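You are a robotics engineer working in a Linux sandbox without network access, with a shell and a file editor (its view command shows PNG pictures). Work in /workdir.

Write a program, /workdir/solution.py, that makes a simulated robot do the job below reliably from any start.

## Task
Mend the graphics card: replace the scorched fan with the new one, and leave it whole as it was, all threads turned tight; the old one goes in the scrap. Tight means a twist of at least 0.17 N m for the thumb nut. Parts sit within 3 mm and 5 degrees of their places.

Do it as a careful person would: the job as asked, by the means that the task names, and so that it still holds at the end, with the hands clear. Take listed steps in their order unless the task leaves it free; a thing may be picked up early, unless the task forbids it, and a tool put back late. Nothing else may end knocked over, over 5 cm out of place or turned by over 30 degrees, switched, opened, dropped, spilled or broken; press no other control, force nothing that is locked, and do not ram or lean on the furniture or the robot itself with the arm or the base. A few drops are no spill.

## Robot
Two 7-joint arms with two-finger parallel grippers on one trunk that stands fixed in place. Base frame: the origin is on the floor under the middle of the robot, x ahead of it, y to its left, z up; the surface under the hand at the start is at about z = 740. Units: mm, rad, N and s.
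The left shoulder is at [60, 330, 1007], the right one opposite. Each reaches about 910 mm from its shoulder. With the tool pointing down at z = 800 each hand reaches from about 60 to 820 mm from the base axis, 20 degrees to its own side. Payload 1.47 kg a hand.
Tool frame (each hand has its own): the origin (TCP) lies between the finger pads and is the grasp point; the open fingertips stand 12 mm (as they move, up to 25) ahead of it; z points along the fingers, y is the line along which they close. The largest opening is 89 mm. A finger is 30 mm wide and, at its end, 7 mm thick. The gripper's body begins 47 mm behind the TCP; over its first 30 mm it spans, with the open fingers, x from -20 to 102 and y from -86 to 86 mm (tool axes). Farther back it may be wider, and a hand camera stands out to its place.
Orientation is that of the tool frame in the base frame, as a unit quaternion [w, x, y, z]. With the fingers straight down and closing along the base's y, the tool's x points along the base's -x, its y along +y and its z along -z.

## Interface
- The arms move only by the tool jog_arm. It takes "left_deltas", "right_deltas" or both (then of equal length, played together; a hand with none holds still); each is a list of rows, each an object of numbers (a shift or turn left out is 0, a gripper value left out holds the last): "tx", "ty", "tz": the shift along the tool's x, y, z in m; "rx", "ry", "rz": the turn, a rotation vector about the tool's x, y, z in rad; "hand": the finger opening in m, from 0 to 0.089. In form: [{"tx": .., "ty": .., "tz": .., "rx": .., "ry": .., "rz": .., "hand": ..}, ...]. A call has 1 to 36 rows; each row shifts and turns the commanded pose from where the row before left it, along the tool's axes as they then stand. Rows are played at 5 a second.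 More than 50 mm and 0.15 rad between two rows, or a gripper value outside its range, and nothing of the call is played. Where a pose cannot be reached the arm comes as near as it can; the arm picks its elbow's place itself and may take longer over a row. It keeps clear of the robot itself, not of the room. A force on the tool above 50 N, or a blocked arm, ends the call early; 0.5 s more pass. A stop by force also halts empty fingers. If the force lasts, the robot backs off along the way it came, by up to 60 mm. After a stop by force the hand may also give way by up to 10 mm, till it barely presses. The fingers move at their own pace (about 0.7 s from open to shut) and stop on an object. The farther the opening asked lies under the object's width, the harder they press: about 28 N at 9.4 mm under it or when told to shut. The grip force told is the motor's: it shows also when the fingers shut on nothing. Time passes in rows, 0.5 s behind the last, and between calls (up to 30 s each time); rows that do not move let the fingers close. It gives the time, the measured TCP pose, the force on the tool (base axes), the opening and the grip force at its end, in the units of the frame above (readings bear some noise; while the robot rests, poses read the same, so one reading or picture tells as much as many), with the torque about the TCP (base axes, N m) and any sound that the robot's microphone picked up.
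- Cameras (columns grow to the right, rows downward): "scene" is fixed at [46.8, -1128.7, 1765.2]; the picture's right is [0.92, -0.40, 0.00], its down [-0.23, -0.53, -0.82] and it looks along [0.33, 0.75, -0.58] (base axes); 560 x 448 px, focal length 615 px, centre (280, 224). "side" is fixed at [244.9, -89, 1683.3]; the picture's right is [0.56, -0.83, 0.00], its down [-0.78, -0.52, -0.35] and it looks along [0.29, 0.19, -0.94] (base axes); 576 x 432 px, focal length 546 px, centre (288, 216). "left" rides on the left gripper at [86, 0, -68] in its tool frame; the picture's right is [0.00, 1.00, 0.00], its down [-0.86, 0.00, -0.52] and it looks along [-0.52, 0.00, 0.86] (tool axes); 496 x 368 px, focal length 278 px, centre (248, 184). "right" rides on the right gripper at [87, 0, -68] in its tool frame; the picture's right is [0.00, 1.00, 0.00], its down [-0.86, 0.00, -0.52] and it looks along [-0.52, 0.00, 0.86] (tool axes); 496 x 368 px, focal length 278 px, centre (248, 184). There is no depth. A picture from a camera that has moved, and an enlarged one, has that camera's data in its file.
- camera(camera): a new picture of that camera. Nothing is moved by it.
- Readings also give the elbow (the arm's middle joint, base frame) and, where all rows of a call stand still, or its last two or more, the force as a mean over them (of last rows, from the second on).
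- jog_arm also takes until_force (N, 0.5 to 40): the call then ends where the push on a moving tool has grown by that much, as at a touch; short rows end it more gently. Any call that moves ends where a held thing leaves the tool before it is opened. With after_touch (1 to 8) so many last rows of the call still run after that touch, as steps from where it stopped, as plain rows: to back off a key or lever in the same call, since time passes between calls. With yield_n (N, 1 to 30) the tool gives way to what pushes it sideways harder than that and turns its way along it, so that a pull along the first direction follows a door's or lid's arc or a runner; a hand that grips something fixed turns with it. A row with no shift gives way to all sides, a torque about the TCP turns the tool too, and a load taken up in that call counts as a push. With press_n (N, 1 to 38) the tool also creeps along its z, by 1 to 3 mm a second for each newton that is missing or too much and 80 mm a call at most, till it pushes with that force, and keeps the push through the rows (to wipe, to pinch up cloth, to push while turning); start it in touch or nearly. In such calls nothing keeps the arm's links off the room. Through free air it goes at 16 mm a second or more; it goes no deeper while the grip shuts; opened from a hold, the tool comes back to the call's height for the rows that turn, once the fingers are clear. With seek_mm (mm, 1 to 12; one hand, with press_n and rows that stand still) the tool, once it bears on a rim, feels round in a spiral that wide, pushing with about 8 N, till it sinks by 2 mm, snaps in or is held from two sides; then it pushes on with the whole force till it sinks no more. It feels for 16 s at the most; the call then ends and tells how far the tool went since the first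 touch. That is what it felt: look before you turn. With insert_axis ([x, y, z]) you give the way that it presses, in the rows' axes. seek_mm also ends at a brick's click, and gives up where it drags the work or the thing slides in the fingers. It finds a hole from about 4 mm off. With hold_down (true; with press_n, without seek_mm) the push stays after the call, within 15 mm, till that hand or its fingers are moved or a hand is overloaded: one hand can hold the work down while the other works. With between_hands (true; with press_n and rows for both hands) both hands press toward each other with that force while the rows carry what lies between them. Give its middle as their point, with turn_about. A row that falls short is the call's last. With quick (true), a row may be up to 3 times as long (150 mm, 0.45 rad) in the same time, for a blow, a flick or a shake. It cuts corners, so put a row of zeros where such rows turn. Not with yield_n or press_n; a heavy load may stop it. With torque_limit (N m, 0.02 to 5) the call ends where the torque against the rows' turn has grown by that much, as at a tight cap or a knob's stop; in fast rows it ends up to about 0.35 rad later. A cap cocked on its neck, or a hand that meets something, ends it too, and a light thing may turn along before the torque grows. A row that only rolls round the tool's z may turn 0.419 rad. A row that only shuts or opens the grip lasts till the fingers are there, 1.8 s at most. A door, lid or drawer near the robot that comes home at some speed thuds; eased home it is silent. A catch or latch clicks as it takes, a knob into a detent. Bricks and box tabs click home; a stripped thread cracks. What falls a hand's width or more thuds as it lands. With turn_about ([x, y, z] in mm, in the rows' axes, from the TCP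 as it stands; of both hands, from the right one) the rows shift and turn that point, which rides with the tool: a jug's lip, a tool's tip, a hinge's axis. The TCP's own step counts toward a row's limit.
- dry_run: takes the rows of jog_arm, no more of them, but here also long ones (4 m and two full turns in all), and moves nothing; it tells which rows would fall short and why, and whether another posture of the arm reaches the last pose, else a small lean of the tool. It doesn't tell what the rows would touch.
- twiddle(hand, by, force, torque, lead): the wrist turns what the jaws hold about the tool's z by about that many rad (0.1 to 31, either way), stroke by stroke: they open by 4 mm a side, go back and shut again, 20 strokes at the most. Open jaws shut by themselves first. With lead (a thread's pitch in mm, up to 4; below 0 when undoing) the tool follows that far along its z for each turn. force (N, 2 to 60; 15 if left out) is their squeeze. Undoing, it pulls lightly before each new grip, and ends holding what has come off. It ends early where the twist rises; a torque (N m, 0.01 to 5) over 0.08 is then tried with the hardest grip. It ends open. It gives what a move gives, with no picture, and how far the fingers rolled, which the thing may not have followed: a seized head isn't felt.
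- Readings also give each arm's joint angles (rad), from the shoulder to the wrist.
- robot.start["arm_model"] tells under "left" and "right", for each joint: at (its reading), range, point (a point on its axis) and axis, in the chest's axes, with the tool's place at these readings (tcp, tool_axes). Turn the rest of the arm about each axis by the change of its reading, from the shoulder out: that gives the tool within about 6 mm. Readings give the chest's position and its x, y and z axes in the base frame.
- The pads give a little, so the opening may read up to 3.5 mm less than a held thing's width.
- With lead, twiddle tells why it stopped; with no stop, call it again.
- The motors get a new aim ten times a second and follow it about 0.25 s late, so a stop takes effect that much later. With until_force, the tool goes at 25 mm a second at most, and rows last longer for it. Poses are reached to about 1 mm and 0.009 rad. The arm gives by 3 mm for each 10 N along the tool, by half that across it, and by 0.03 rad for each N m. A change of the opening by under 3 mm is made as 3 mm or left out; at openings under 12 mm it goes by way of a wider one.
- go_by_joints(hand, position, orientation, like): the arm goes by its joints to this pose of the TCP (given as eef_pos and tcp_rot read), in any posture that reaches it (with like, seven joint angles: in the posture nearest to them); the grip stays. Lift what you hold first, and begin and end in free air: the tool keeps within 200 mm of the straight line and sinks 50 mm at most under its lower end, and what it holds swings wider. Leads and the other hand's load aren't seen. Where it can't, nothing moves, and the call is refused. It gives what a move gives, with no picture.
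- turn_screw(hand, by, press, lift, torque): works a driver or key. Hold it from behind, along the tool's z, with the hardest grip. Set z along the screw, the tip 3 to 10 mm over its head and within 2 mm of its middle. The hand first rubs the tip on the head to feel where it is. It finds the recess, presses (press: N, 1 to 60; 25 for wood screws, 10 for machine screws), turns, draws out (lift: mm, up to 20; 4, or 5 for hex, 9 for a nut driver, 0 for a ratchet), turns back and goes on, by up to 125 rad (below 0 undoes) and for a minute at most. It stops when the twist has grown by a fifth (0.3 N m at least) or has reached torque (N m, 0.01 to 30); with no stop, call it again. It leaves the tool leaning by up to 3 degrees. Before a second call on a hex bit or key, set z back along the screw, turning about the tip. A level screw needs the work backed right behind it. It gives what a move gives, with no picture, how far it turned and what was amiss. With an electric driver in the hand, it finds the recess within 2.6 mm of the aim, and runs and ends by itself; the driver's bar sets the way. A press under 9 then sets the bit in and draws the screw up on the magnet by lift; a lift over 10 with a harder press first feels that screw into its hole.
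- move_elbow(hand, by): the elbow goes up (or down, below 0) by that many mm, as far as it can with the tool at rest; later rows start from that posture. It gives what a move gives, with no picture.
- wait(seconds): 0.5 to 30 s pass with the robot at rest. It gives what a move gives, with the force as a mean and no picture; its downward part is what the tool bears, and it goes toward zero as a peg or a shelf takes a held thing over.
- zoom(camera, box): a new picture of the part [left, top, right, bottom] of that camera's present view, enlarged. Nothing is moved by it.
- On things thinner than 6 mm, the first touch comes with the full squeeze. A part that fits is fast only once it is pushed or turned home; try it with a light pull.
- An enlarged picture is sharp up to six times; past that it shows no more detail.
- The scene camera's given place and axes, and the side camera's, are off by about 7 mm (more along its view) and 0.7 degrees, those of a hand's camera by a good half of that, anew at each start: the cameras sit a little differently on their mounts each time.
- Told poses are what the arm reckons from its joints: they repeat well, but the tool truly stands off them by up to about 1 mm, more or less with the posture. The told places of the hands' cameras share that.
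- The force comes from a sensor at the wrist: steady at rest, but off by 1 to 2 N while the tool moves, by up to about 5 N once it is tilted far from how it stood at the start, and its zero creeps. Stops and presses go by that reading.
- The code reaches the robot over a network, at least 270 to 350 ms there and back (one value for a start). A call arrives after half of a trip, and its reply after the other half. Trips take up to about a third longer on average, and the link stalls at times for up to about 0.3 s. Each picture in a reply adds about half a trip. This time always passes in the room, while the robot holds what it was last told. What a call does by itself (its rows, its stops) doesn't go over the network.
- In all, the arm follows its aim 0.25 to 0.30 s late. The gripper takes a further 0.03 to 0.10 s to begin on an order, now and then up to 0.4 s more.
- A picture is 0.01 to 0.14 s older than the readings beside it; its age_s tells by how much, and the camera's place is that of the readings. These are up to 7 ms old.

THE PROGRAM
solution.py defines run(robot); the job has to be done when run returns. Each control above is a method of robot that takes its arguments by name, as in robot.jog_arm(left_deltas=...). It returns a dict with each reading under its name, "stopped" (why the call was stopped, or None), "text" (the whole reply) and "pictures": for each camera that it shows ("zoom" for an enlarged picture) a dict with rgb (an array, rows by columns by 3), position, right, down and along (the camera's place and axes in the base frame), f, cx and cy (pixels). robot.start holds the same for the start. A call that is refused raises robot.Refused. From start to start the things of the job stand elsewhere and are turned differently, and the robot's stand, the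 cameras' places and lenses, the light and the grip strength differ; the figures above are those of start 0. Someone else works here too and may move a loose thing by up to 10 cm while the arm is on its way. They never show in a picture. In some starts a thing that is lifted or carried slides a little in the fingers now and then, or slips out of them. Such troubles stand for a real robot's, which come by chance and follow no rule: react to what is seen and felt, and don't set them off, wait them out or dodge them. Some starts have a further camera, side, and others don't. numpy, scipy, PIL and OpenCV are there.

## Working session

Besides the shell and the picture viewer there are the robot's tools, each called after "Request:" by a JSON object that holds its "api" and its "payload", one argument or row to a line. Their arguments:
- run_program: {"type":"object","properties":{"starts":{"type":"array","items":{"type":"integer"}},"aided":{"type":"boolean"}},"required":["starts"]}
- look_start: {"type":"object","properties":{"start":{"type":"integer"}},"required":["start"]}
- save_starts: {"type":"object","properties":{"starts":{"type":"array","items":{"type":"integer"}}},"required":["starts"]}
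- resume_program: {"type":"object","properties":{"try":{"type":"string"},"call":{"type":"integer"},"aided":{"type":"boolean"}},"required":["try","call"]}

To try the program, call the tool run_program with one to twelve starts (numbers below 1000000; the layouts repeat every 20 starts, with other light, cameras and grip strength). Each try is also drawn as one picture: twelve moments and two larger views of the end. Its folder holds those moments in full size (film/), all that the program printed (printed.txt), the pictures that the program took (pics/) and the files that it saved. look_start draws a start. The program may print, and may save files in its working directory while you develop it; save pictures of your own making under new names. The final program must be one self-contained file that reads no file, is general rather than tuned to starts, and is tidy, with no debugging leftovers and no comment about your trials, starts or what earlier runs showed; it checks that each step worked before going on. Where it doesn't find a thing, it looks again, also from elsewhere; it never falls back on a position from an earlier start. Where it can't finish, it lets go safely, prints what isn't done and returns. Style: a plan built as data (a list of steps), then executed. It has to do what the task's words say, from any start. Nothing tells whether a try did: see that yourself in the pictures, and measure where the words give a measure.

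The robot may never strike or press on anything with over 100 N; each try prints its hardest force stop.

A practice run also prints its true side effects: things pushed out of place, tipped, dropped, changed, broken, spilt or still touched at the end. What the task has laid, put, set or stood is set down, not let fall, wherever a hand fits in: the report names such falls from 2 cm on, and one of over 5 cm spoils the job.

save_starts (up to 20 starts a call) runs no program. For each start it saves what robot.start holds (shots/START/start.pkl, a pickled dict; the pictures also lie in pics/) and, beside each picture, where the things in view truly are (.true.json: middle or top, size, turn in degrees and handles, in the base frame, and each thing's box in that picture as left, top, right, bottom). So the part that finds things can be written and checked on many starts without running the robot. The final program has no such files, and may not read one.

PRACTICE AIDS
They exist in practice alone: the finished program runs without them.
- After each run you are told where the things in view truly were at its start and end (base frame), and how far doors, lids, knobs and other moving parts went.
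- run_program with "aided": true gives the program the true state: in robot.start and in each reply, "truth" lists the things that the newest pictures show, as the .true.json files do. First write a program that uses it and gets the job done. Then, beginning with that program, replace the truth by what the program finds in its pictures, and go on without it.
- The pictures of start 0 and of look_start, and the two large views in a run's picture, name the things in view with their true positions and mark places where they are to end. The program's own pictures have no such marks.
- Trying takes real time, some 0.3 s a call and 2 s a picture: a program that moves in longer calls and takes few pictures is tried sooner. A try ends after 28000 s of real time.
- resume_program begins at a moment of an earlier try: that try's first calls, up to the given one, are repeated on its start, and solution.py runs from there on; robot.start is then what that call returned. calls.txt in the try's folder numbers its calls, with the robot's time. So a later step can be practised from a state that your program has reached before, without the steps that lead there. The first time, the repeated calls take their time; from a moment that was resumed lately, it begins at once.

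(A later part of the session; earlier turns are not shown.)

```bash
cd /workdir/dev && sed -n 380,722p p6_job.py
```

```text
            if not touched:
                raise Setback(f'there is nothing under the {part.name}')
            if short < 0.3 * fitting.depth:
                return True
            hover = max(hover, short + 3)
            self.arm.glide(raised(self.arm.aim, hover - short), 4)
        return False

    def put_on_card(self, part):
        self.pick_up(part, self.seat_of(part))
        if not any(self.probe(part, self.aim_at_seat(part), PROBES[:count]) for count in (1, 5, len(PROBES))):
            raise Setback(f'the {part.name} does not go on')
        self.let_go('card')

    def lies_in_seat(self, part):
        """Looks whether the new fan or the shroud lies flat in its place on the card."""
        pitch = self.best_pitch(part.kind, self.seat_of(part))
        part.place = 'card'
        view = self.view_from(self.grasp(part.kind, self.seat_of(part), self.across(self.card), pitch), 60, 25)
        try:
            self.measure_card(view)
            shape = SHROUD_EDGES if part.kind is SHROUD else BARE_FAN_EDGES
            at = self.measure(part.name, shape, view, [self.seat_of(part)], part.kind.freedom(LOOSE), 4)
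        except Setback:
            return False
        LOG('seat', part.name, np.round(between(self.seat_of(part), at)[0], 2), round(math.degrees(tilt_of(at)), 2))
        return np.linalg.norm(between(self.seat_of(part), at)[0]) < 2.5 and tilt_of(at) < 0.06

    def touch_top(self, at):
        """How far above the card's top the shut fingertips meet something there."""
        tool = pointing(at[0, 3], at[1, 3], self.table + CARD_TOP + TIP, self.across(self.card))
        self.travel(raised(tool, 15))
        self.arm.set_opening(0)
        if not self.arm.feel(raised(tool, -12), 1.0):
            raise Setback('the fingertips met nothing')
        LOG('touch', round(self.arm.at[2, 3] - tool[2, 3], 2), self.arm.reply['left_wrist_force'])
        return self.arm.at[2, 3] - tool[2, 3]

    # ------------------------------------------------------------ threads

    def round_nut(self, stud, way):
        """The tool's pose with the fingers round a nut on its stud, at the start of a stroke."""
        height = self.table + NUT_SEAT + TIP + (6.5 if way == TIGHTEN else 8.5)
        return pointing(stud[0, 3], stud[1, 3], height, self.across(self.card) + way * STROKE)

    def go_to_nut(self, nut, way):
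        """Looks where a nut stands on the card, and brings the open fingers down round it."""
        self.rise()
        self.arm.set_opening(30)
        view = self.view_from(self.grasp(NUT, self.seat_of(nut), self.across(self.card)), 35, 38)
        self.measure_card(view)
        stud = self.measure_part(nut, view, self.seat_of(nut), 4)
        self.reach_down(self.round_nut(stud, way), nut.name)
        return stud

    @staticmethod
    def stroke(way, push=0.0):
        """Rows that grip the nut, push by that many mm and turn it, and rows that let go and turn back."""
        down, up = ([{'tz': push / 1000}], [{'tz': -push / 1000}]) if push else ([], [])
        return ([grip_row(0)] + down + [{'rz': way * STROKE}] * 2 + [{}],
                [grip_row(30)] + up + [{'rz': -way * STROKE}] * 2 + [{}])

    def spin(self, way, strokes, push=0.0):
        forth, back = self.stroke(way, push)
        at_once = 36 // len(forth + back)
        for done in range(0, strokes, at_once):
            if self.arm.play((forth + back) * min(at_once, strokes - done)):
                raise Setback('the fingers were stopped at the nut')

    def on_thread(self, nut, way):
        """Makes one stroke and pulls lightly; if the thread does not hold the nut, the fingers keep it."""
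        forth, back = self.stroke(way)
        self.arm.play(forth + [{}] * 3)
        self.check_width(nut)
        self.arm.play([{}] * 3)
        before = self.arm.lift_force()
        self.arm.play([{'tz': -0.002}, {}, {}, {}, {}])
        pull = before - self.arm.lift_force()
        LOG('pull', round(pull, 2), self.arm.width, np.round(self.arm.at[:3, 3] - self.arm.aim[:3, 3], 2), 'grip', self.arm.reply['left_finger_force'])
        self.arm.play([{'tz': 0.002}] + (back if pull > 1.4 else []))
        return pull > 1.4

    def take_from_stud(self, nut, stud):
        self.held, nut.place = nut, 'hand'
        self.hold = np.linalg.inv(self.arm.at) @ raised(stud, THREAD_TOP - NUT_SEAT)
        self.lift_off(13, 'card')

    def put_on_stud(self, nut):
        self.put_on_card(nut)
        stud = level(*nut.at[:2, 3], self.table + NUT_SEAT)
        self.arm.glide(self.round_nut(stud, TIGHTEN), 4)
        return stud

    def start_thread(self, nut, stud):
        for _ in range(3):
            self.spin(TIGHTEN, 6, 0.6)
            if self.on_thread(nut, TIGHTEN):
                return
            self.arm.play(self.stroke(TIGHTEN)[1])
        self.arm.set_opening(0)
        self.take_from_stud(nut, stud)
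        raise Setback(f'the {nut.name} does not take the thread')

    def turn_tight(self, nut, stud):
        """One stroke in small steps, reading the twist after each; tells whether it rose to TIGHT."""
        self.arm.set_opening(30)
        self.arm.glide(self.round_nut(stud, TIGHTEN), 4)
        idle = self.arm.twist()
        self.arm.play([grip_row(0), {}, {'tz': PUSH / 1000}])
        self.check_width(nut)
        twists = [0.0, 0.0]
        while len(twists) < 20 and np.mean(twists[-3:]) < TIGHT:
            self.arm.play([{'rz': STROKE / 9}])
            twists.append(self.arm.twist() - idle)
        LOG('twists', np.round(twists[2:], 2), self.arm.reply['left_wrist_force'], self.arm.width)
        self.arm.play([grip_row(30), {'tz': -PUSH / 1000}, {}])
        return np.mean(twists[-3:]) >= TIGHT

    def run_down(self, nut, stud):
        forth, back = self.stroke(TIGHTEN, PUSH)
        for stroke in range(70):
            stopped = self.arm.play(forth, torque_limit=0.1)
            self.check_width(nut)
            if not stopped:
                self.arm.play(back)
            elif self.turn_tight(nut, stud):
                LOG('ran down', stroke)
                return
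            else:
                self.arm.glide(self.round_nut(stud, TIGHTEN), 4)
        raise Setback(f'the {nut.name} does not get tight')

    # ------------------------------------------------------------ the steps

    def get_ready(self):
        start = pose_in(self.arm.reply, 'right')
        rows = rows_between(start, shifted(start, np.array([380, -330, self.table + 310]) - start[:3, 3]), 40)
        if self.arm.call('jog_arm', right_deltas=rows)['stopped']:
            raise Setback('the right arm was stopped')
        self.arm.set_opening(0)
        # The shoulder changes its posture with the hand well inward, where the elbow stays clear of the wall.
        self.arm.fly(self.overview(*INWARD), branch=1 if self.arm.joints[1] > 0 else -1)
        self.arm.fly(self.overview(*INWARD))

    def map_room(self):
        self.survey()
        self.room = Room(self.free, self.table)

    def draw_card_nearer(self):
        """Slides the card by the shroud's grip, if the hand has too little reach or room at its nuts."""
        def unease(card):
            return max(self.unease(pointing(*apply(card, (0, y, CARD_TOP + TIP)), self.across(card) + swing))
                       for y in (-STUD_AT, STUD_AT) for swing in (-STROKE, STROKE))

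        def cost(shift):
            swept = np.any([cells_of(oblong(226, 124), shifted(self.card, share * shift)) for share in (0.5, 1)], axis=0)
            blocked = swept & ~self.free & ~cells_of(oblong(260, 160), self.card)
            return np.linalg.norm(shift) + 5 * unease(shifted(self.card, shift)) + blocked.sum()

        LOG('card unease', round(unease(self.card), 1))
        if unease(self.card) < 12:
            return
        shift = min((length * np.array([math.cos(angle), math.sin(angle), 0.0])
                     for length in range(10, 160, 10) for angle in np.arange(1.6, 4.7, 0.3)), key=cost)
        shroud = self.parts['shroud']
        pitch = min(0.35, self.best_pitch(SHROUD, self.seat_of(shroud)))
        self.rise()
        self.arm.set_opening(48)
        view = self.view_from(self.grasp(SHROUD, self.seat_of(shroud), self.across(self.card), pitch), 120, 10)
        if not self.spot_card([view]):
            raise Setback('the card is not where it was')
        tool = self.grasp(SHROUD, raised(self.seat_of(shroud), 2), self.across(self.card), pitch)
        self.reach_down(tool, shroud.name)
        self.arm.set_opening(0)
        self.check_width(shroud)
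        LOG('drag', np.round(shift), pitch)
        self.arm.feel(shifted(tool, shift), 4, 12)
        self.card = shifted(self.card, (*(self.arm.aim - tool)[:2, 3], 0.0))
        self.arm.set_opening(SHROUD.opening)
        if unease(self.card) > 36:
            raise Setback('the card is out of reach')

    def calibrate(self):
        """Finds the hand camera's true place from views of the shroud, and the table's height by touch."""
        views = self.views_from([pointing(*self.card[:2, 3], self.table + height, heading) @ moved(-back)
                                 for heading, height, back in CALIBRATION_VIEWS])
        if not self.spot_card(views):
            raise Setback('the card is not where it was')
        for touched in (False, True):
            found = fit(self.card_edges(), views, self.card, FLAT, 12, (5, 5, 8, 3, 3, 3))
            LOG('calib', np.round(found.mount, 2), np.round(found.pose[:3, 3], 2), round(found.support, 2))
            if found.support < 0.55:
                raise Setback('the views of the card do not agree')
            self.card = found.pose
            if not touched:
                higher = self.touch_top(self.card)
                if abs(higher) > 8:
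                    raise Setback("the fingertips missed the shroud's grip")
                self.card, self.table = raised(self.card, higher), self.table + higher
        self.mount = found.mount

    def take_off_nut(self, name):
        nut = self.parts[name]
        if nut.place != 'card':
            return
        self.draw_card_nearer()
        for_shroud = cells_of(SHROUD.footprint(6), self.free_spot(SHROUD, self.card))
        stud = self.go_to_nut(nut, UNDO)
        self.spin(UNDO, 2, PUSH)
        if self.on_thread(nut, UNDO):
            self.spin(UNDO, 47)
            for _ in range(8):
                if not self.on_thread(nut, UNDO):
                    break
                self.spin(UNDO, 2)
            else:
                raise Setback(f'the {name} does not come loose')
        self.take_from_stud(nut, stud)
        self.park(for_shroud)

    def take_off_shroud(self):
        shroud = self.parts['shroud']
        if shroud.place != 'card':
            return
        self.draw_card_nearer()
        self.rise()
        self.arm.set_opening(SHROUD.opening)
        self.measure_card(self.view_from(self.grasp(SHROUD, self.seat_of(shroud), self.across(self.card)), 60, 20))
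        self.take(shroud, self.seat_of(shroud), self.grasp(SHROUD, self.seat_of(shroud), self.across(self.card)))
        self.lift_off(36, 'card')
        self.park()

    def take_off_fan(self, fan, bound_for):
        pitch = self.best_pitch(fan.kind, self.seat_of(fan), bound_for)
        heading = self.best_heading(fan.kind, self.seat_of(fan), pitch)[0]
        self.rise()
        self.arm.set_opening(fan.kind.opening)
        self.measure_card(self.view_from(self.grasp(fan.kind, raised(self.card, FAN_SEAT), self.across(self.card), pitch), 70, 20))
        tool = self.grasp(fan.kind, self.seat_of(fan), heading, pitch)
        self.travel(raised(tool, 36))
        self.take(fan, self.seat_of(fan), tool)
        self.lift_off(14, 'card')

    def look_into_tray(self):
        """Tells whether the scorched fan lies in the tray."""
        views = self.views_from([self.eased(self.overview(*(self.tray[:2, 3] - (70, 0)), 170))])
        if not self.spot_tray(views):
            raise Setback('the tray is not where it was')
        at, score = match(SCRAPPED_FAN_LOOK, views, self.table + TRAY_FLOOR)
        LOG('fan in tray', np.round(between(self.tray, at)[0]), round(score, 2))
        return score > 0.5 and abs(between(self.tray, at)[0][:2]).max() < 20

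    def scrap_old_fan(self):
        fan = self.parts['old fan']
        if fan.place != 'tray':
            self.look_into_tray()
            (self.take_off_fan if fan.place == 'card' else self.pick_up)(fan, self.tray)
            self.set_down(self.tool_for(raised(self.tray, TRAY_FLOOR)), 'tray')
        if not self.look_into_tray():
            fan.place = 'lost'
            raise Setback('the scorched fan does not lie in the tray')

    def fit_part(self, name):
        part = self.parts[name]
        if part.place != 'card':
            self.put_on_card(part)
        if not self.lies_in_seat(part):
            part.place = 'lost'
            raise Setback(f'the {name} does not lie in its place')

    def refit_nut(self, name):
        nut = self.parts[name]
        self.draw_card_nearer()
        if nut.place == 'card':
            stud = self.go_to_nut(nut, TIGHTEN)
        else:
            stud = self.put_on_stud(nut)
            self.start_thread(nut, stud)
        self.run_down(nut, stud)
        stud = self.go_to_nut(nut, TIGHTEN)
        if not self.turn_tight(nut, stud):
            raise Setback(f'the {name} does not stay tight')
        if abs(self.touch_top(stud)) > 1.5:
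            raise Setback(f'the {name} is not down on the shroud')

    def withdraw(self):
        self.travel(self.overview(*HOME))

    # ------------------------------------------------------------ when something went wrong

    def empty_hand(self):
        self.arm.play([{}])
        if self.held and not self.grips(self.held):
            part, self.held = self.held, None
            part.at, part.place = upright(self.arm.at @ self.hold), 'lost'
        if self.held:
            self.park()
        else:
            self.arm.set_opening(min(self.arm.width + 6, 89))
        self.rise()

    def set_right(self, part):
        """Finds a lost part; unless it lies in its place or flat on the table, it is taken up and laid there."""
        at = part.at = self.find(part)
        if tilt_of(at) < 0.05 and at[2, 3] < self.table + 2:
            part.place = 'table'
            return
        if part.kind is OLD_FAN and tilt_of(at) < 0.08 and abs(between(self.tray, at)[0]).max() < 20:
            part.place = 'tray'
            return
        if part.name in ('new fan', 'shroud') and np.linalg.norm(between(self.seat_of(part), at)[0]) < 8:
            if self.lies_in_seat(part):
                return
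            part.place = 'lost'
        over_card = abs(between(self.card, at)[0][:2] / (115, 65)).max() < 1
        heading = self.across(self.card) if part.kind is NUT and over_card else self.best_heading(part.kind, at)[0]
        tool = self.grasp(part.kind, at, heading)
        self.arm.set_opening(part.kind.opening + 6)
        self.travel(shifted(tool, 45 * at[:3, 2]))
        self.take(part, at, tool)
        self.lift_off(30, 'lost')
        self.park()

    def find_lost_parts(self):
        for part in self.parts.values():
            if part.place == 'lost' and self.room:
                self.set_right(part)

    def recover(self):
        """Empties the hand, sets right what fell or was moved, and looks over the table again."""
        self.empty_hand()
        self.find_lost_parts()
        self.survey()

    def give_up(self):
        """Lowers what is held till it rests on something, lets go and takes the hand away."""
        if self.held and self.grips(self.held):
            self.arm.feel(raised(self.arm.aim, self.table + TIP - self.arm.aim[2, 3]), 3)
            self.let_go('lost')
        self.empty_hand()
        self.withdraw()
```

```bash
cd /workdir/dev && cat p3_view.py p4_map.py dbg.py gym.py build.py; cat ../lg.sh ../lv.sh; cat dd.py t3.py ed.py
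```

```text
# ---------------------------------------------------------------- pictures

MOUNT_SCALE = 200.0     # turns in a fit are counted as mm at this distance


def correction(values):
    return moved(*values[:3], turn=values[3:] / MOUNT_SCALE)


def box_corners(xs, ys, zs):
    return np.array([(x, y, z) for x in xs for y in ys for z in zs], float)


def wood_colour(rgb):
    """The commonest warm tint in a picture of the table, with its brightness."""
    smooth = cv2.GaussianBlur(rgb, (0, 0), 1.5).reshape(-1, 3) + 1.0
    red, blue = np.log(smooth[:, 0] / smooth[:, 1]), np.log(smooth[:, 2] / smooth[:, 1])
    warm = (red > 0.02) & (red < 0.45) & (blue < -0.12) & (blue > -0.7) & (smooth[:, 1] > 30)
    if warm.mean() < 0.05:
        raise Setback('the table is not in view')
    return np.median(smooth[warm, 1]) * np.exp([np.median(red[warm]), 0.0, np.median(blue[warm])])


class View:
    """A picture from the hand camera, in colours relative to the wood."""

    def __init__(self, picture, tool, opening, wood, mount):
        self.rgb = np.asarray(picture['rgb'], np.float32) / wood.astype(np.float32)
        self.told = np.eye(4)
        self.told[:3] = np.array([picture[key] for key in ('right', 'down', 'along', 'position')]).T
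        self.f = picture['f']
        self.centre = np.array([picture['cx'], picture['cy']]) - 0.5
        self.tool, self.mount = tool, mount
        self.clear = np.ones(self.rgb.shape[:2], np.uint8)
        self.hide_fingers(opening / 2, 0.7 if mount.any() else 7.0)

    def camera(self, mount=None):
        return self.told @ correction(self.mount if mount is None else mount)

    def project(self, points, mount=None):
        camera = self.camera(mount)
        seen = (points - camera[:3, 3]) @ camera[:3, :3]
        return self.centre + self.f * seen[..., :2] / np.maximum(seen[..., 2:], 1.0)

    def hide(self, points):
        """Marks what lies behind the hull of these points as not seen."""
        outline = cv2.convexHull(np.round(self.project(points)).astype(np.int32))
        cv2.fillConvexPoly(self.clear, outline, 0)

    def hide_fingers(self, half, margin):
        inner, edge = half - margin, 15 + margin
        solids = (box_corners((-edge, edge), (inner, half + 7.5 + margin), (-20, 24.5 + margin)),
                  box_corners((-edge, edge), (inner, half + 14 + margin), (-25, 7 + margin)),
                  np.vstack([box_corners((-edge, edge + 5), (inner, half + 15 + margin), (margin - 14,)),
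                             box_corners((-edge, edge + 5), (0, 0.5 * half + 28 + margin), (-42,))]))
        for solid in solids:
            for side in (1, -1):
                self.hide(apply(self.tool, solid * (1, side, 1)))

    def sample(self, image, pixels, how=cv2.INTER_LINEAR):
        pixels = pixels.astype(np.float32)
        return cv2.remap(image, pixels[..., 0], pixels[..., 1], how)

    def search(self, shape, reach, mount=None):
        """Looks across each edge point, up to reach mm, for the step in colour that it should make.

        Gives which points could be seen, which showed a step, the pixels of the steps, and
        the normals there, scaled to turn pixels into mm.
        """
        camera = self.camera(mount)
        rays = shape.points - camera[:3, 3]
        scale = self.f / np.maximum(rays @ camera[:3, 2], 1.0)
        facing = (shape.normals * rays).sum(1) / np.linalg.norm(rays, axis=1)
        pixels = self.project(shape.points, mount)
        normals = self.project(shape.points + 0.1 * shape.normals, mount) - pixels
        normals /= np.linalg.norm(normals, axis=1, keepdims=True) + 1e-9
        pace = max(0.5, float(np.median(scale)) / 8)
        count = math.ceil(reach * min(float(np.median(scale)), 20.0) / pace) + 3
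        steps = pace * np.arange(-count, count + 1)
        across = pixels[:, None] + steps[None, :, None] * normals[:, None]
        along = 2 * pace * normals[:, None, ::-1] * (1, -1)
        strip = sum(self.sample(self.rgb, across + k * along, cv2.INTER_CUBIC) for k in (-1, 0, 1)) / 3
        profile = (strip * shape.colours[:, None]).sum(2)
        slope = (profile[:, :-4] + profile[:, 1:-3] - profile[:, 3:-1] - profile[:, 4:]) / 2
        best = np.clip(slope.argmax(1), 1, slope.shape[1] - 2)
        before, peak, after = (slope[np.arange(len(best)), best + k] for k in (-1, 0, 1))
        bend = np.minimum(before - 2 * peak + after, -1e-6)
        offsets = steps[best + 2] + pace * np.clip((before - after) / (2 * bend), -1, 1)
        seen = (shape.sides == ALWAYS) | (facing * shape.sides > 0.02)
        seen &= self.sample(self.clear, across, cv2.INTER_NEAREST).all(1)
        return seen, seen & (peak > 0.05), pixels + offsets[:, None] * normals, normals / scale[:, None]


Fit = namedtuple('Fit', 'pose support count mount')

# How far a fit may shift and turn a pose: in its plane, also up and down, or in every way.
FLAT, LEVEL, LOOSE = np.array([(20, 20, 0, 0, 0, 40), (20, 20, 20, 0, 0, 40), (20, 20, 20, 40, 40, 40)])


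def fit(shape, views, pose, freedom, reach=6.0, mount_freedom=None):
    """Moves a shape till its edges lie on those in the views; with mount_freedom the camera moves too.

    Support is the least share, among the views, of visible edge points that found their edge.
    """
    calibrating = mount_freedom is not None
    spread = np.r_[freedom, mount_freedom if calibrating else ()]
    free = spread > 0

    def unpack(values):
        changes = np.zeros(len(spread))
        changes[free] = values
        change = correction(changes[:6])
        result = pose.copy()
        result[:3, :3] = change[:3, :3] @ pose[:3, :3]
        result[:3, 3] += change[:3, 3]
        return result, changes[6:] if calibrating else None

    def misses(values, found):
        current, mount = unpack(values)
        points = apply(current, shape.points)
        return [((view.project(points[hit], mount) - pixels[hit]) * normals[hit]).sum(1)
                for view, (_, hit, pixels, normals) in zip(views, found)]

    values = np.zeros(free.sum())
    for span in [reach / 2 ** k for k in range(4) if reach / 2 ** k > 1.5] + [1.5, 1.2]:
        current, mount = unpack(values)
        found = [view.search(placed(shape, current), span, mount) for view in views]
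        values = least_squares(lambda v: np.concatenate(misses(v, found) + [0.3 * v / spread[free]]), values,
                               loss='cauchy', f_scale=span / 6, max_nfev=25).x
    current, mount = unpack(values)
    found = [view.search(placed(shape, current), 2.5, mount) for view in views]
    good = [int((abs(miss) < 0.7).sum()) for miss in misses(values, found)]
    support = min(count / max(1, seen.sum()) for count, (seen, *_) in zip(good, found))
    return Fit(current, support, sum(good), mount)


def best_fit(shape, views, guesses, freedom, reach):
    return max((fit(shape, views, guess, freedom, reach) for guess in guesses), key=lambda found: found.count)


# ---------------------------------------------------------------- the table from above

CELL = 2.0
GRID = np.dstack(np.meshgrid(np.arange(200.0, 1000.0, CELL), np.arange(-380.0, 700.0, CELL), indexing='ij'))


def surfaces(view):
    """For each surface, a picture that is 1 where it shows, -1 where it does not and 0 where the view is barred."""
    smooth = cv2.GaussianBlur(view.rgb, (0, 0), 1.0) + 0.03
    light = smooth[..., 1]
    red, blue = np.log(smooth[..., 0] / light), np.log(smooth[..., 2] / light)
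    shows = {'wood': (abs(red) < 0.075) & (blue > -0.2) & (blue < 0.12) & (light > 0.25),
             'red': (red > 0.33) & (blue > -0.1),
             'yellow': (blue < -0.4) & (red < 0.33) & (light > 0.45),
             'grey': (blue > 0.12) & (red < 0.05) & (light > 0.3),
             'black': (smooth[..., 0] < 0.48) & (blue > 0.03) & (red < 0.2),
             'brown': (red > 0.075) & (red < 0.4) & (blue < 0.1) & (blue > -0.6) & (light < 1.1)}
    return {name: (2 * where.astype(np.float32) - 1) * view.clear for name, where in shows.items()}


def from_above(views, z):
    """For each surface, a layer per view of the plane at z."""
    layers = {}
    points = np.dstack([GRID, np.full(GRID.shape[:2], z)])
    for view in views:
        pixels = view.project(points)
        for name, shows in surfaces(view).items():
            layers.setdefault(name, []).append(view.sample(shows, pixels))
    return {name: np.array(layer) for name, layer in layers.items()}


def stencil(region, yaw, reach):
    offsets = np.arange(-reach, reach + 1) * CELL
    x, y = np.meshgrid(offsets, offsets, indexing='ij')
    return region(x * math.cos(yaw) + y * math.sin(yaw), y * math.cos(yaw) - x * math.sin(yaw))


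def cells_of(region, pose):
    local = (GRID - pose[:2, 3]) @ level(0, 0, 0, yaw_of(pose))[:2, :2]
    return region(local[..., 0], local[..., 1])


def match(look, views, z, bias=0.0, yaw_near=0.0):
    """The likeliest pose of a part that stands on the plane at z, and its score from -1 to 1."""
    layers = from_above(views, z + look.height)
    shown = {name: layers[name].sum(0) / np.maximum(1, abs(layers[name]).sum(0)) for name, *_ in look.regions}
    best = (-np.inf, None, None)
    for yaw in np.arange(0, look.symmetry, 0.07) if look.symmetry else [0.0]:
        kernels = {}
        for name, sign, region in look.regions:
            inside = stencil(region, yaw, 75).astype(np.float32)
            kernels[name] = kernels.get(name, 0) + sign * inside / inside.sum() / len(look.regions)
        score = sum(cv2.filter2D(shown[name], -1, kernel, borderType=cv2.BORDER_CONSTANT)
                    for name, kernel in kernels.items())
        merit = cv2.GaussianBlur(score, (0, 0), 1.0) + bias
        cell = np.unravel_index(merit.argmax(), merit.shape)
        if merit[cell] > best[0]:
            turn = yaw_near + (wrapped(yaw - yaw_near, look.symmetry) if look.symmetry else 0.0)
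            best = merit[cell], level(*GRID[cell], z, turn), float(score[cell])
    return best[1:]


def match_in_space(look, views, guess, table):
    """The likeliest pose near guess of a part that may lie on other things, and its score from -1 to 1."""
    points, pictures = [], []
    for name, sign, region in look.regions:
        inside = CELL * (np.argwhere(stencil(region, 0.0, 75)) - 75)
        chosen = inside[np.random.default_rng(0).choice(len(inside), 120)]
        points.append(np.c_[chosen, np.zeros(120)] @ upright(guess)[:3, :3].T)
        pictures.append([sign * cv2.GaussianBlur(surfaces(view)[name], (0, 0), 2.0) for view in views])

    def mismatch(values):
        turns = Rotation.from_rotvec(values[3:].T).as_matrix().transpose(0, 2, 1)
        return -np.mean([view.sample(picture, view.project(spots @ turns + values[:3].T[:, None])).mean(1)
                         for spots, shown in zip(points, pictures) for view, picture in zip(views, shown)], axis=0)

    x, y, twist = *guess[:2, 3], 0.4 if look.symmetry else 0.001
    bounds = [(x - 25, x + 25), (y - 25, y + 25), (table + look.height - 5, table + look.height + CARD_TOP),
              (-0.6, 0.6), (-0.6, 0.6), (-twist, twist)]
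    best = differential_evolution(mismatch, bounds, popsize=25, maxiter=70, tol=0.002, seed=0, polish=False,
                                  vectorized=True, updating='deferred')
    return moved(*best.x[:3], turn=best.x[3:]) @ level(0, 0, -look.height, yaw_of(guess)), -best.fun


def distance_to(cells):
    return cv2.distanceTransform((~cells).astype(np.uint8), cv2.DIST_L2, 5) * CELL


def bare_wood(views, z):
    wood = (from_above(views, z)['wood'].max(0) > 0.3).astype(np.uint8)
    wood = cv2.morphologyEx(wood, cv2.MORPH_OPEN, np.ones((3, 3), np.uint8))
    wood = cv2.morphologyEx(wood, cv2.MORPH_CLOSE, np.ones((5, 5), np.uint8))
    count, labels, stats, _ = cv2.connectedComponentsWithStats(wood)
    if count < 2:
        raise Setback('the table is not in view')
    return labels == 1 + stats[1:, cv2.CC_STAT_AREA].argmax()


class Room:
    """The tall things round the work: the wall at the table's left edge, and the leaflets that lean away."""
    HAND = np.vstack([box_corners((-20, 20), (-86, 86), (-47,)), box_corners((102,), (-35, 35), (-47,))])
    LEAN = 0.45

    def __init__(self, wood, table):
        self.table = table
        self.front, self.wall = np.percentile(GRID[wood][:, 0], 0.5), np.percentile(GRID[wood][:, 1], 99.7)
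        wide = (distance_to(wood) > 75) & (GRID[..., 0] > self.front + 140)
        tall = distance_to(wide) <= 75
        self.gap = distance_to(tall) - distance_to(~tall)
        self.off_table = (self.gap < 6) | (GRID[..., 0] < self.front) | (GRID[..., 1] > self.wall)

    def clearance(self, tool):
        corners = apply(tool, self.HAND)
        cells = np.clip(((corners[:, :2] - GRID[0, 0]) / CELL).astype(int), 0, np.array(self.gap.shape) - 1)
        behind = self.gap[cells[:, 0], cells[:, 1]] + self.LEAN * (corners[:, 2] - self.table)
        return float(min(behind.min(), self.wall - corners[:, 1].max()))




# ---------------------------------------------------------------- development logging
import pickle
_LINES = []
_STATE = {'n': 0, 't': 0.0}
def LOG(*a):
    _LINES.append(f"   [{_STATE['n']} {_STATE['t']:.0f}s] " + ' '.join(str(x) for x in a))
_call = Arm.call
_VIEWS = []
def _logged(self, control, **k):
    r0 = _call(self, control, **k)
    r = {**self.reply, 'stopped': None, **r0}
    _STATE['n'] += 1; _STATE['t'] = r['time_s']
    rows = k.get('left_deltas', [])
    opts = {a: b for a, b in k.items() if a in ('until_force', 'torque_limit', 'by', 'torque')}
    _, ax = self.forward(self.joints)
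    house = r['left_elbow'][1] + 130 * ax[1]
    extra = [l for l in r['text'].split('\n') if l and not l.startswith(('left', 'right', 'chest', 'time_s', 'hardest', 'stops so', 'stopped', 'truth', 'picture'))]
    _LINES.append(f"{_STATE['n']} {r['time_s']:.1f} {control} {len(rows)} {opts} p={r['left_eef_pos']} h={math.degrees(yaw_of(self.at)):.1f} w={r['left_grip_width']} f={r['left_wrist_force']} house={house:.0f} {(r['stopped'] or '')[:90]} {' '.join(extra)[:200] if control not in ('camera', 'zoom') else ''}")
    if control in ('camera', 'zoom') and r.get('truth'):
        _LINES.append('      truth ' + '; '.join(f"{t['name'].split()[-1][:4] if t['name'][:4]!='scor' else 'old'} {' '.join('%.0f'%v for v in t.get('centre', t.get('top')))} y{t.get('yaw'):.0f} t{t.get('tilt', '')}" for t in r['truth'] if t['name'] in ('thumb nut', 'graphics card', 'fan', 'scorched fan', 'fan shroud', 'scrap tray')))
    job = _JOBS[-1] if _JOBS else None
    if job is not None and getattr(job, 'held', None) and r0.get('truth'):
        name = {'old fan': 'scorched fan', 'new fan': 'fan', 'shroud': 'fan shroud'}.get(job.held.name, 'thumb nut')
        half = {'fan shroud': 18, 'thumb nut': 8}.get(name, 10.3)
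        guess = apply(self.at @ job.hold, (0, 0, half))
        ts = [t for t in r0['truth'] if t['name'] == name]
        if ts:
            t = min(ts, key=lambda t: np.linalg.norm(t['centre'] - guess))
            _LINES.append(f"      held {job.held.name} off {np.round((t['centre'] - guess) @ self.at[:3, :3], 1)} tilt {t.get('tilt')} yaw {wrapped(t['yaw'] - math.degrees(yaw_of(self.at)), 360):.0f}")
    return r0
Arm.call = _logged
_vinit = View.__init__
def _vlog(self, picture, tool, opening, wood, mount):
    _vinit(self, picture, tool, opening, wood, mount)
    _VIEWS.append(dict(n=_STATE['n'], picture=dict(picture, rgb=cv2.imencode('.png', np.asarray(picture['rgb']))[1]), tool=tool, opening=opening, wood=wood, mount=mount))
    self.n = _STATE['n']
View.__init__ = _vlog
_FITS = []
_fit = fit
def fit(shape, views, pose, freedom, reach=6.0, mount_freedom=None):
    f = _fit(shape, views, pose, freedom, reach, mount_freedom)
    _FITS.append(dict(n=[v.n for v in views], shape=tuple(shape), guess=pose, freedom=freedom, reach=reach, result=tuple(f)))
    return f
_JOBS = []
_STATES = {}
_jinit = Job.__init__
def _jlog(self, robot):
    _jinit(self, robot); _JOBS.append(self)
Job.__init__ = _jlog
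def _snapshot(job):
    d = {k: v for k, v in job.__dict__.items() if k not in ('robot', 'arm', 'parts', 'held', 'room', 'last_view')}
    d['parts'] = {n: {k: v for k, v in p.__dict__.items() if k != 'kind'} for n, p in job.parts.items()}
    d['room'] = job.room and job.room.__dict__
    d['aim'] = job.arm.aim
    return pickle.dumps(d)
def _wrap(i, step):
    def action(job, *a):
        _STATES.setdefault(_STATE['n'], (i, _snapshot(job)))
        return step.action(job, *a)
    return step._replace(action=action)
PLAN[:] = [_wrap(i, s) for i, s in enumerate(PLAN)]
_run = run
def run(robot):
    try:
        _run(robot)
    except Exception:
        import traceback; LOG(traceback.format_exc()); print(traceback.format_exc()[-900:])
    finally:
        open('log.txt', 'w').write('\n'.join(_LINES) + '\n')
        import zlib
        open('dump.bin', 'wb').write(zlib.compress(pickle.dumps(dict(views=_VIEWS, fits=_FITS, states=_STATES)), 1))


# ---------------------------------------------------------------- drop practice
_G = {'rng': None, 'left': 6, 'busy': False}
_play, _fly = Arm.play, Arm.fly
def _maybe_drop(arm, rows):
    job = _JOBS[-1]
    if _G['rng'] is None:
        _G['rng'] = np.random.default_rng(int(np.asarray(arm.robot.start['pictures']['left']['rgb'], np.int64).sum()) + SEED)
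    if _G['busy'] or not job.held or not _G['left'] or not job.grips(job.held): return
    length = sum(np.linalg.norm(step_of(r)[:3, 3]) for r in rows)
    if length < 3 or _G['rng'].random() > min(0.3, 0.003 * length + 0.02) * WEIGHT.get(job.held.name.split()[-1], 1): return
    k = _G['rng'].integers(len(rows))
    rows = [dict(r) for r in rows[:k + 3]]
    rows[k]['hand'] = (arm.width + 10) / 1000
    _G['busy'] = True; _G['left'] -= 1
    try:
        _play(arm, rows + [{}], until_force=4) if rows[0].get('tz', 0) > 0.0005 and length < 60 else _play(arm, rows + [{}])
        _play(arm, [grip_row(0), {}])
    finally: _G['busy'] = False
    r = arm.call('camera', camera='scene'); r2 = arm.call('camera', camera='left')
    name = {'old fan': 'scorched fan', 'new fan': 'fan', 'shroud': 'fan shroud'}.get(job.held.name, 'thumb nut')
    ts = [t for t in r.get('truth', []) + r2.get('truth', []) if t['name'] == name]
    here = (arm.at @ job.hold)[:3, 3]
    t = min(ts, key=lambda t: np.linalg.norm(t['centre'][:2] - here[:2])) if ts else {}
    LOG('DROP', job.held.name, 'from', np.round(here), 'card', np.round(between(job.card, moved(*here))[0]), 'to', t.get('centre'), 'tilt', t.get('tilt'), 'width', arm.width)
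    if arm.width < 3: raise Setback('dropped')
    raise Setback('dropped and caught')
def _gplay(self, rows, **o):
    _maybe_drop(self, rows)
    return _play(self, rows, **o)
def _gfly(self, goal, floor=None, branch=1):
    _maybe_drop(self, rows_between(self.aim, goal, 35))
    return _fly(self, goal, floor, branch)
Arm.play, Arm.fly = _gplay, _gfly
ATTEMPTS = 8
import sys,re,zlib,pickle,base64
parts=['p1_head.py','p2_shapes.py','p3_view.py','p4_map.py','p5_arm.py','p6_job.py','p7_plan.py']
def source(): return ''.join(open('/workdir/dev/'+f).read() for f in parts)
if __name__=='__main__':
    s=source()
    if sys.argv[1:2]==['final']:
        s=''.join(l for l in s.splitlines(True) if not l.strip().startswith('LOG('))
    else:
        s+=open('/workdir/dev/dbg.py').read()
        if sys.argv[1:2]==['gym']:
            s+=f"SEED = {sys.argv[2]}\nWEIGHT = {sys.argv[3] if len(sys.argv)>3 else '{}'}\n"+open('/workdir/dev/gym.py').read()
        elif len(sys.argv)>2:   # resume: run folder, call number
            st=pickle.loads(zlib.decompress(open(f'/workdir/runs/{sys.argv[1]}/dump.bin','rb').read()))['states']
            n=int(sys.argv[2]); i,blob=st[n]
            s+=f'''
import zlib, base64
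_D = pickle.loads(zlib.decompress(base64.b64decode({base64.b64encode(zlib.compress(blob))!r})))
_STATE['n'] = {n}
del PLAN[:{i}]
{"del PLAN[%s:]"%sys.argv[3] if len(sys.argv)>3 else ""}
def _jres(self, robot):
    _jlog(self, robot)
    for k, v in _D.items():
        if k == 'parts':
            for n, p in v.items(): self.parts[n].__dict__.update(p)
        elif k == 'room':
            self.room = v and Room.__new__(Room)
            if v: self.room.__dict__.update(v)
        elif k == 'aim': self.arm.aim = v
        else: setattr(self, k, v)
Job.__init__ = _jres
'''
    open('/workdir/solution.py','w').write(s)
    compile(s,'solution.py','exec')
    print('built',len(s.splitlines()),'lines')
#!/bin/bash
# lg.sh run [pattern] : LOG lines without truth
grep -v "^[0-9]" /workdir/runs/$1/log.txt | grep -v -E "^      (truth|held)" | grep -E "${2:-.}" | sed 's/^ *//; s/  */ /g' | cut -c1-${3:-150}
#!/bin/bash
# lv.sh run from to [width]: calls and logs between two call numbers
awk -v a=$2 -v b=$3 '/^[0-9]/{n=$1} n>=a&&n<=b' /workdir/runs/$1/log.txt | grep -v "^      truth" | sed 's/  */ /g; s/ house=[0-9]*//; s/jog_arm/jog/; s/go_by_joints 0 {}/fly/; s/camera 0 {}.*/cam/; s/(left hand): the //; s/until_force/uf/' | cut -c1-${4:-140}
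import sys,zlib,pickle,importlib.util
from data import *
from build import source
LOG=lambda *a: None
exec(source())
np.set_printoptions(precision=2,suppress=True,linewidth=200)
def dump(run):
    d=pickle.loads(zlib.decompress(open(f'/workdir/runs/{run}/dump.bin','rb').read()))
    V={}
    for v in d['views']:
        p=dict(v['picture'],rgb=cv2.imdecode(v['picture']['rgb'],1))
        V[v['n']]=View(p,v['tool'],v['opening'],v['wood'],v['mount']); V[v['n']].opening=v['opening']
    return V,d['fits'],d['states']
def draw(v,items,sc=1,reach=2.5,box=None):
    im=cv2.resize(v.rgb*np.float32([140,120,90]),None,fx=sc,fy=sc,interpolation=cv2.INTER_CUBIC)
    m=cv2.resize(v.clear,(im.shape[1],im.shape[0]),interpolation=cv2.INTER_NEAREST)
    im[m==0]+=np.float32([0,0,25])
    for shape,pose in items:
        s=placed(Edges(*shape),pose); seen,hit,px,n=v.search(s,reach)
        for p,q,a,h in zip(v.project(s.points),px,seen,hit):
            if a: cv2.circle(im,tuple(np.int32(np.round((p+.5)*sc-.5))),1,(0,255,0),-1)
            if h: cv2.circle(im,tuple(np.int32(np.round((q+.5)*sc-.5))),1 if sc>1 else 0,(255,0,255),-1)
    if box:
        c=(v.project(placed(Edges(*items[0][0]),items[0][1]).points.mean(0))*sc).astype(int)
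        im=np.pad(im,((box,box),(box,box),(0,0)))
        c=np.clip(c,0,[im.shape[1]-2*box,im.shape[0]-2*box])
        im=im[c[1]:c[1]+2*box,c[0]:c[0]+2*box]
    return np.ascontiguousarray(im)
if __name__=='__main__':
    # dd.py run cols scale n n n ...
    V,F,S=dump(sys.argv[1]); sc=float(sys.argv[3])
    ns=[int(x) for x in sys.argv[4:]] or sorted(V)
    if ns[0]<0: ns=sorted(V)[ns[0]:]
    ims=[]
    for n in ns:
        im=draw(V[n],[(f['shape'],f['result'][0]) for f in F if f['n']==[n]],sc)
        cv2.putText(im,str(n),(4,16),0,.6,(255,255,0),2); ims.append(im)
    save(ims,int(sys.argv[2])); print('states',{n:s[0] for n,s in S.items()})
from dd import *
ims=[]
for run,ns in [(a.split(':')[0],[int(x) for x in a.split(':')[1].split(',')]) for a in sys.argv[3:]]:
    V,F,S=dump(run)
    for n in ns:
        im=draw(V[n],[(f['shape'],f['result'][0]) for f in F if f['n']==[n]][:int(sys.argv[2])],1)
        cv2.putText(im,run[-2:]+':'+str(n),(4,16),0,.6,(255,255,0),2); ims.append(im)
save(ims,int(sys.argv[1]))
def sub(f,a,b,n=1):
    s=open(f).read(); assert s.count(a)>=1,(f,a); open(f,'w').write(s.replace(a,b) if n==0 else s.replace(a,b,n))
```

```bash
cd /workdir && ls runs | tail -30; ls runs/039*; ./lg.sh 039-s74* "." 160 2>/dev/null | head -5; cat sl.py
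```

```text
028_start51
028_start56
028_start59
029_start56
030_start56
031_start59
032_start59
033_start59
034_start59
035_start59
036_start56
036_start60
036_start61
036_start62
036_start63
036_start64
036_start65
036_start66
036_start67
036_start68
036_start69
036_start70
037_start56
038_start56
039_start71
039_start72
039_start73
039_start74
039_start75
039_start76
runs/039_start71:
calls.txt
dump.bin
film
film.png
log.txt
pics
printed.txt
solution.py

runs/039_start72:
calls.txt
dump.bin
film
film.png
log.txt
pics
printed.txt
solution.py

runs/039_start73:
calls.txt
dump.bin
film
film.png
log.txt
pics
printed.txt
solution.py

runs/039_start74:
calls.txt
dump.bin
film
film.png
log.txt
pics
printed.txt
solution.py

runs/039_start75:
calls.txt
dump.bin
film
film.png
log.txt
pics
printed.txt
solution.py

runs/039_start76:
calls.txt
dump.bin
film
film.png
log.txt
pics
printed.txt
solution.py
import re,sys,glob,numpy as np
for r in sorted(glob.glob(f'/workdir/runs/{sys.argv[1]}*')):
    last=None; n=0; out=[]
    for l in open(r+'/log.txt'):
        if l[0].isdigit(): n=int(l.split()[0]); w=re.search(r' w=(\S+)',l).group(1)
        m=re.match(r'\s+held (.*) off \[(.*)\] tilt (\S+) yaw (\S+)',l)
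        if m:
            v=np.array(m.group(2).split(),float); t=float(m.group(3))
            if last and last[0]==m.group(1) and n-last[3]<=1:
                if np.linalg.norm(v-last[1])>2.2 or abs(t-last[2])>2: out.append(f'   {n} {m.group(1)} {last[1]}->{v} tilt {t} w {w}')
            elif np.linalg.norm(v)>2.5 or t>2: out.append(f'   {n} {m.group(1)} first {v} tilt {t} w {w}')
            last=(m.group(1),v,t,n)
        if 'SETBACK' in l: out.append('   '+l.strip()[:110])
    print(r.split('/')[-1]); print('\n'.join(out))
```

```bash
cd /workdir && ./lg.sh 039_start74 "STEP|SETBACK|twists|ran down|pull|DROP" 200 | tail -42
```

```text
[0 0s] STEP move the idle arm out of the way
[4 14s] STEP look over the table
[10 21s] STEP bring the card within reach
[10 21s] STEP find where the hand camera sits
[21 45s] STEP map the table
[28 54s] STEP find the new fan
[40 71s] STEP take off the near thumb nut
[49 94s] pull 2.47 22.2 [-0.33 0.15 -1.6 ] grip 27.6
[65 220s] pull 3.07 22.2 [-0.43 0.95 -1.1 ] grip 28.0
[70 234s] pull 1.78 22.2 [-0.43 0.85 -0.5 ] grip 27.8
[75 247s] pull 0.68 22.2 [-0.13 0.95 -0.5 ] grip 27.7
[82 262s] STEP take off the far thumb nut
[92 285s] pull 4.19 22.2 [ 0.3 0.26 -1.8 ] grip 28.1
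[108 410s] pull 0.15 21.8 [-0.2 0.16 -0.1 ] grip 28.2
[115 426s] STEP take off the shroud
[128 453s] STEP put the scorched fan in the scrap
[149 489s] STEP fit the new fan
[174 531s] STEP put the shroud back
[190 560s] STEP screw the near thumb nut tight
[211 614s] pull 2.49 22.2 [ 0.29 0.72 -2. ] grip 28.5
[293 807s] SETBACK the arm did not get there: None
[327 858s] twists [ 0.07 0.06 0.03 -0.01 -0.04 0.12 0.14 0.21 0.18 0.13 0.31 0.26
[328 860s] ran down 1
[352 889s] twists [ 0.25 0.23 0.18 0.21 0.16 0.14 0.11 0.06 0.03 0. -0.05 0.11
[357 901s] STEP screw the far thumb nut tight
[369 918s] DROP far nut from [694. 197. 810.] card [-97. 45. 69.] to [706.0, 236.0, 748.0] tilt 0 width 0.0
[369 918s] SETBACK dropped
[399 962s] DROP far nut from [695. 99. 814.] card [ 0. 42. 74.] to [680.0, 59.0, 791.0] tilt 145 width 0.0
[399 962s] SETBACK dropped
[412 983s] SETBACK the fingers met something on the way to the far nut
[424 1000s] SETBACK go_by_joints was refused: it found no way there; nothing moved
[437 1020s] SETBACK the fingers met something on the way to the far nut
[451 1040s] SETBACK the fingers met something on the way to the far nut
[463 1058s] SETBACK go_by_joints was refused: it found no way there; nothing moved
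[474 1076s] SETBACK go_by_joints was refused: it found no way there; nothing moved
```

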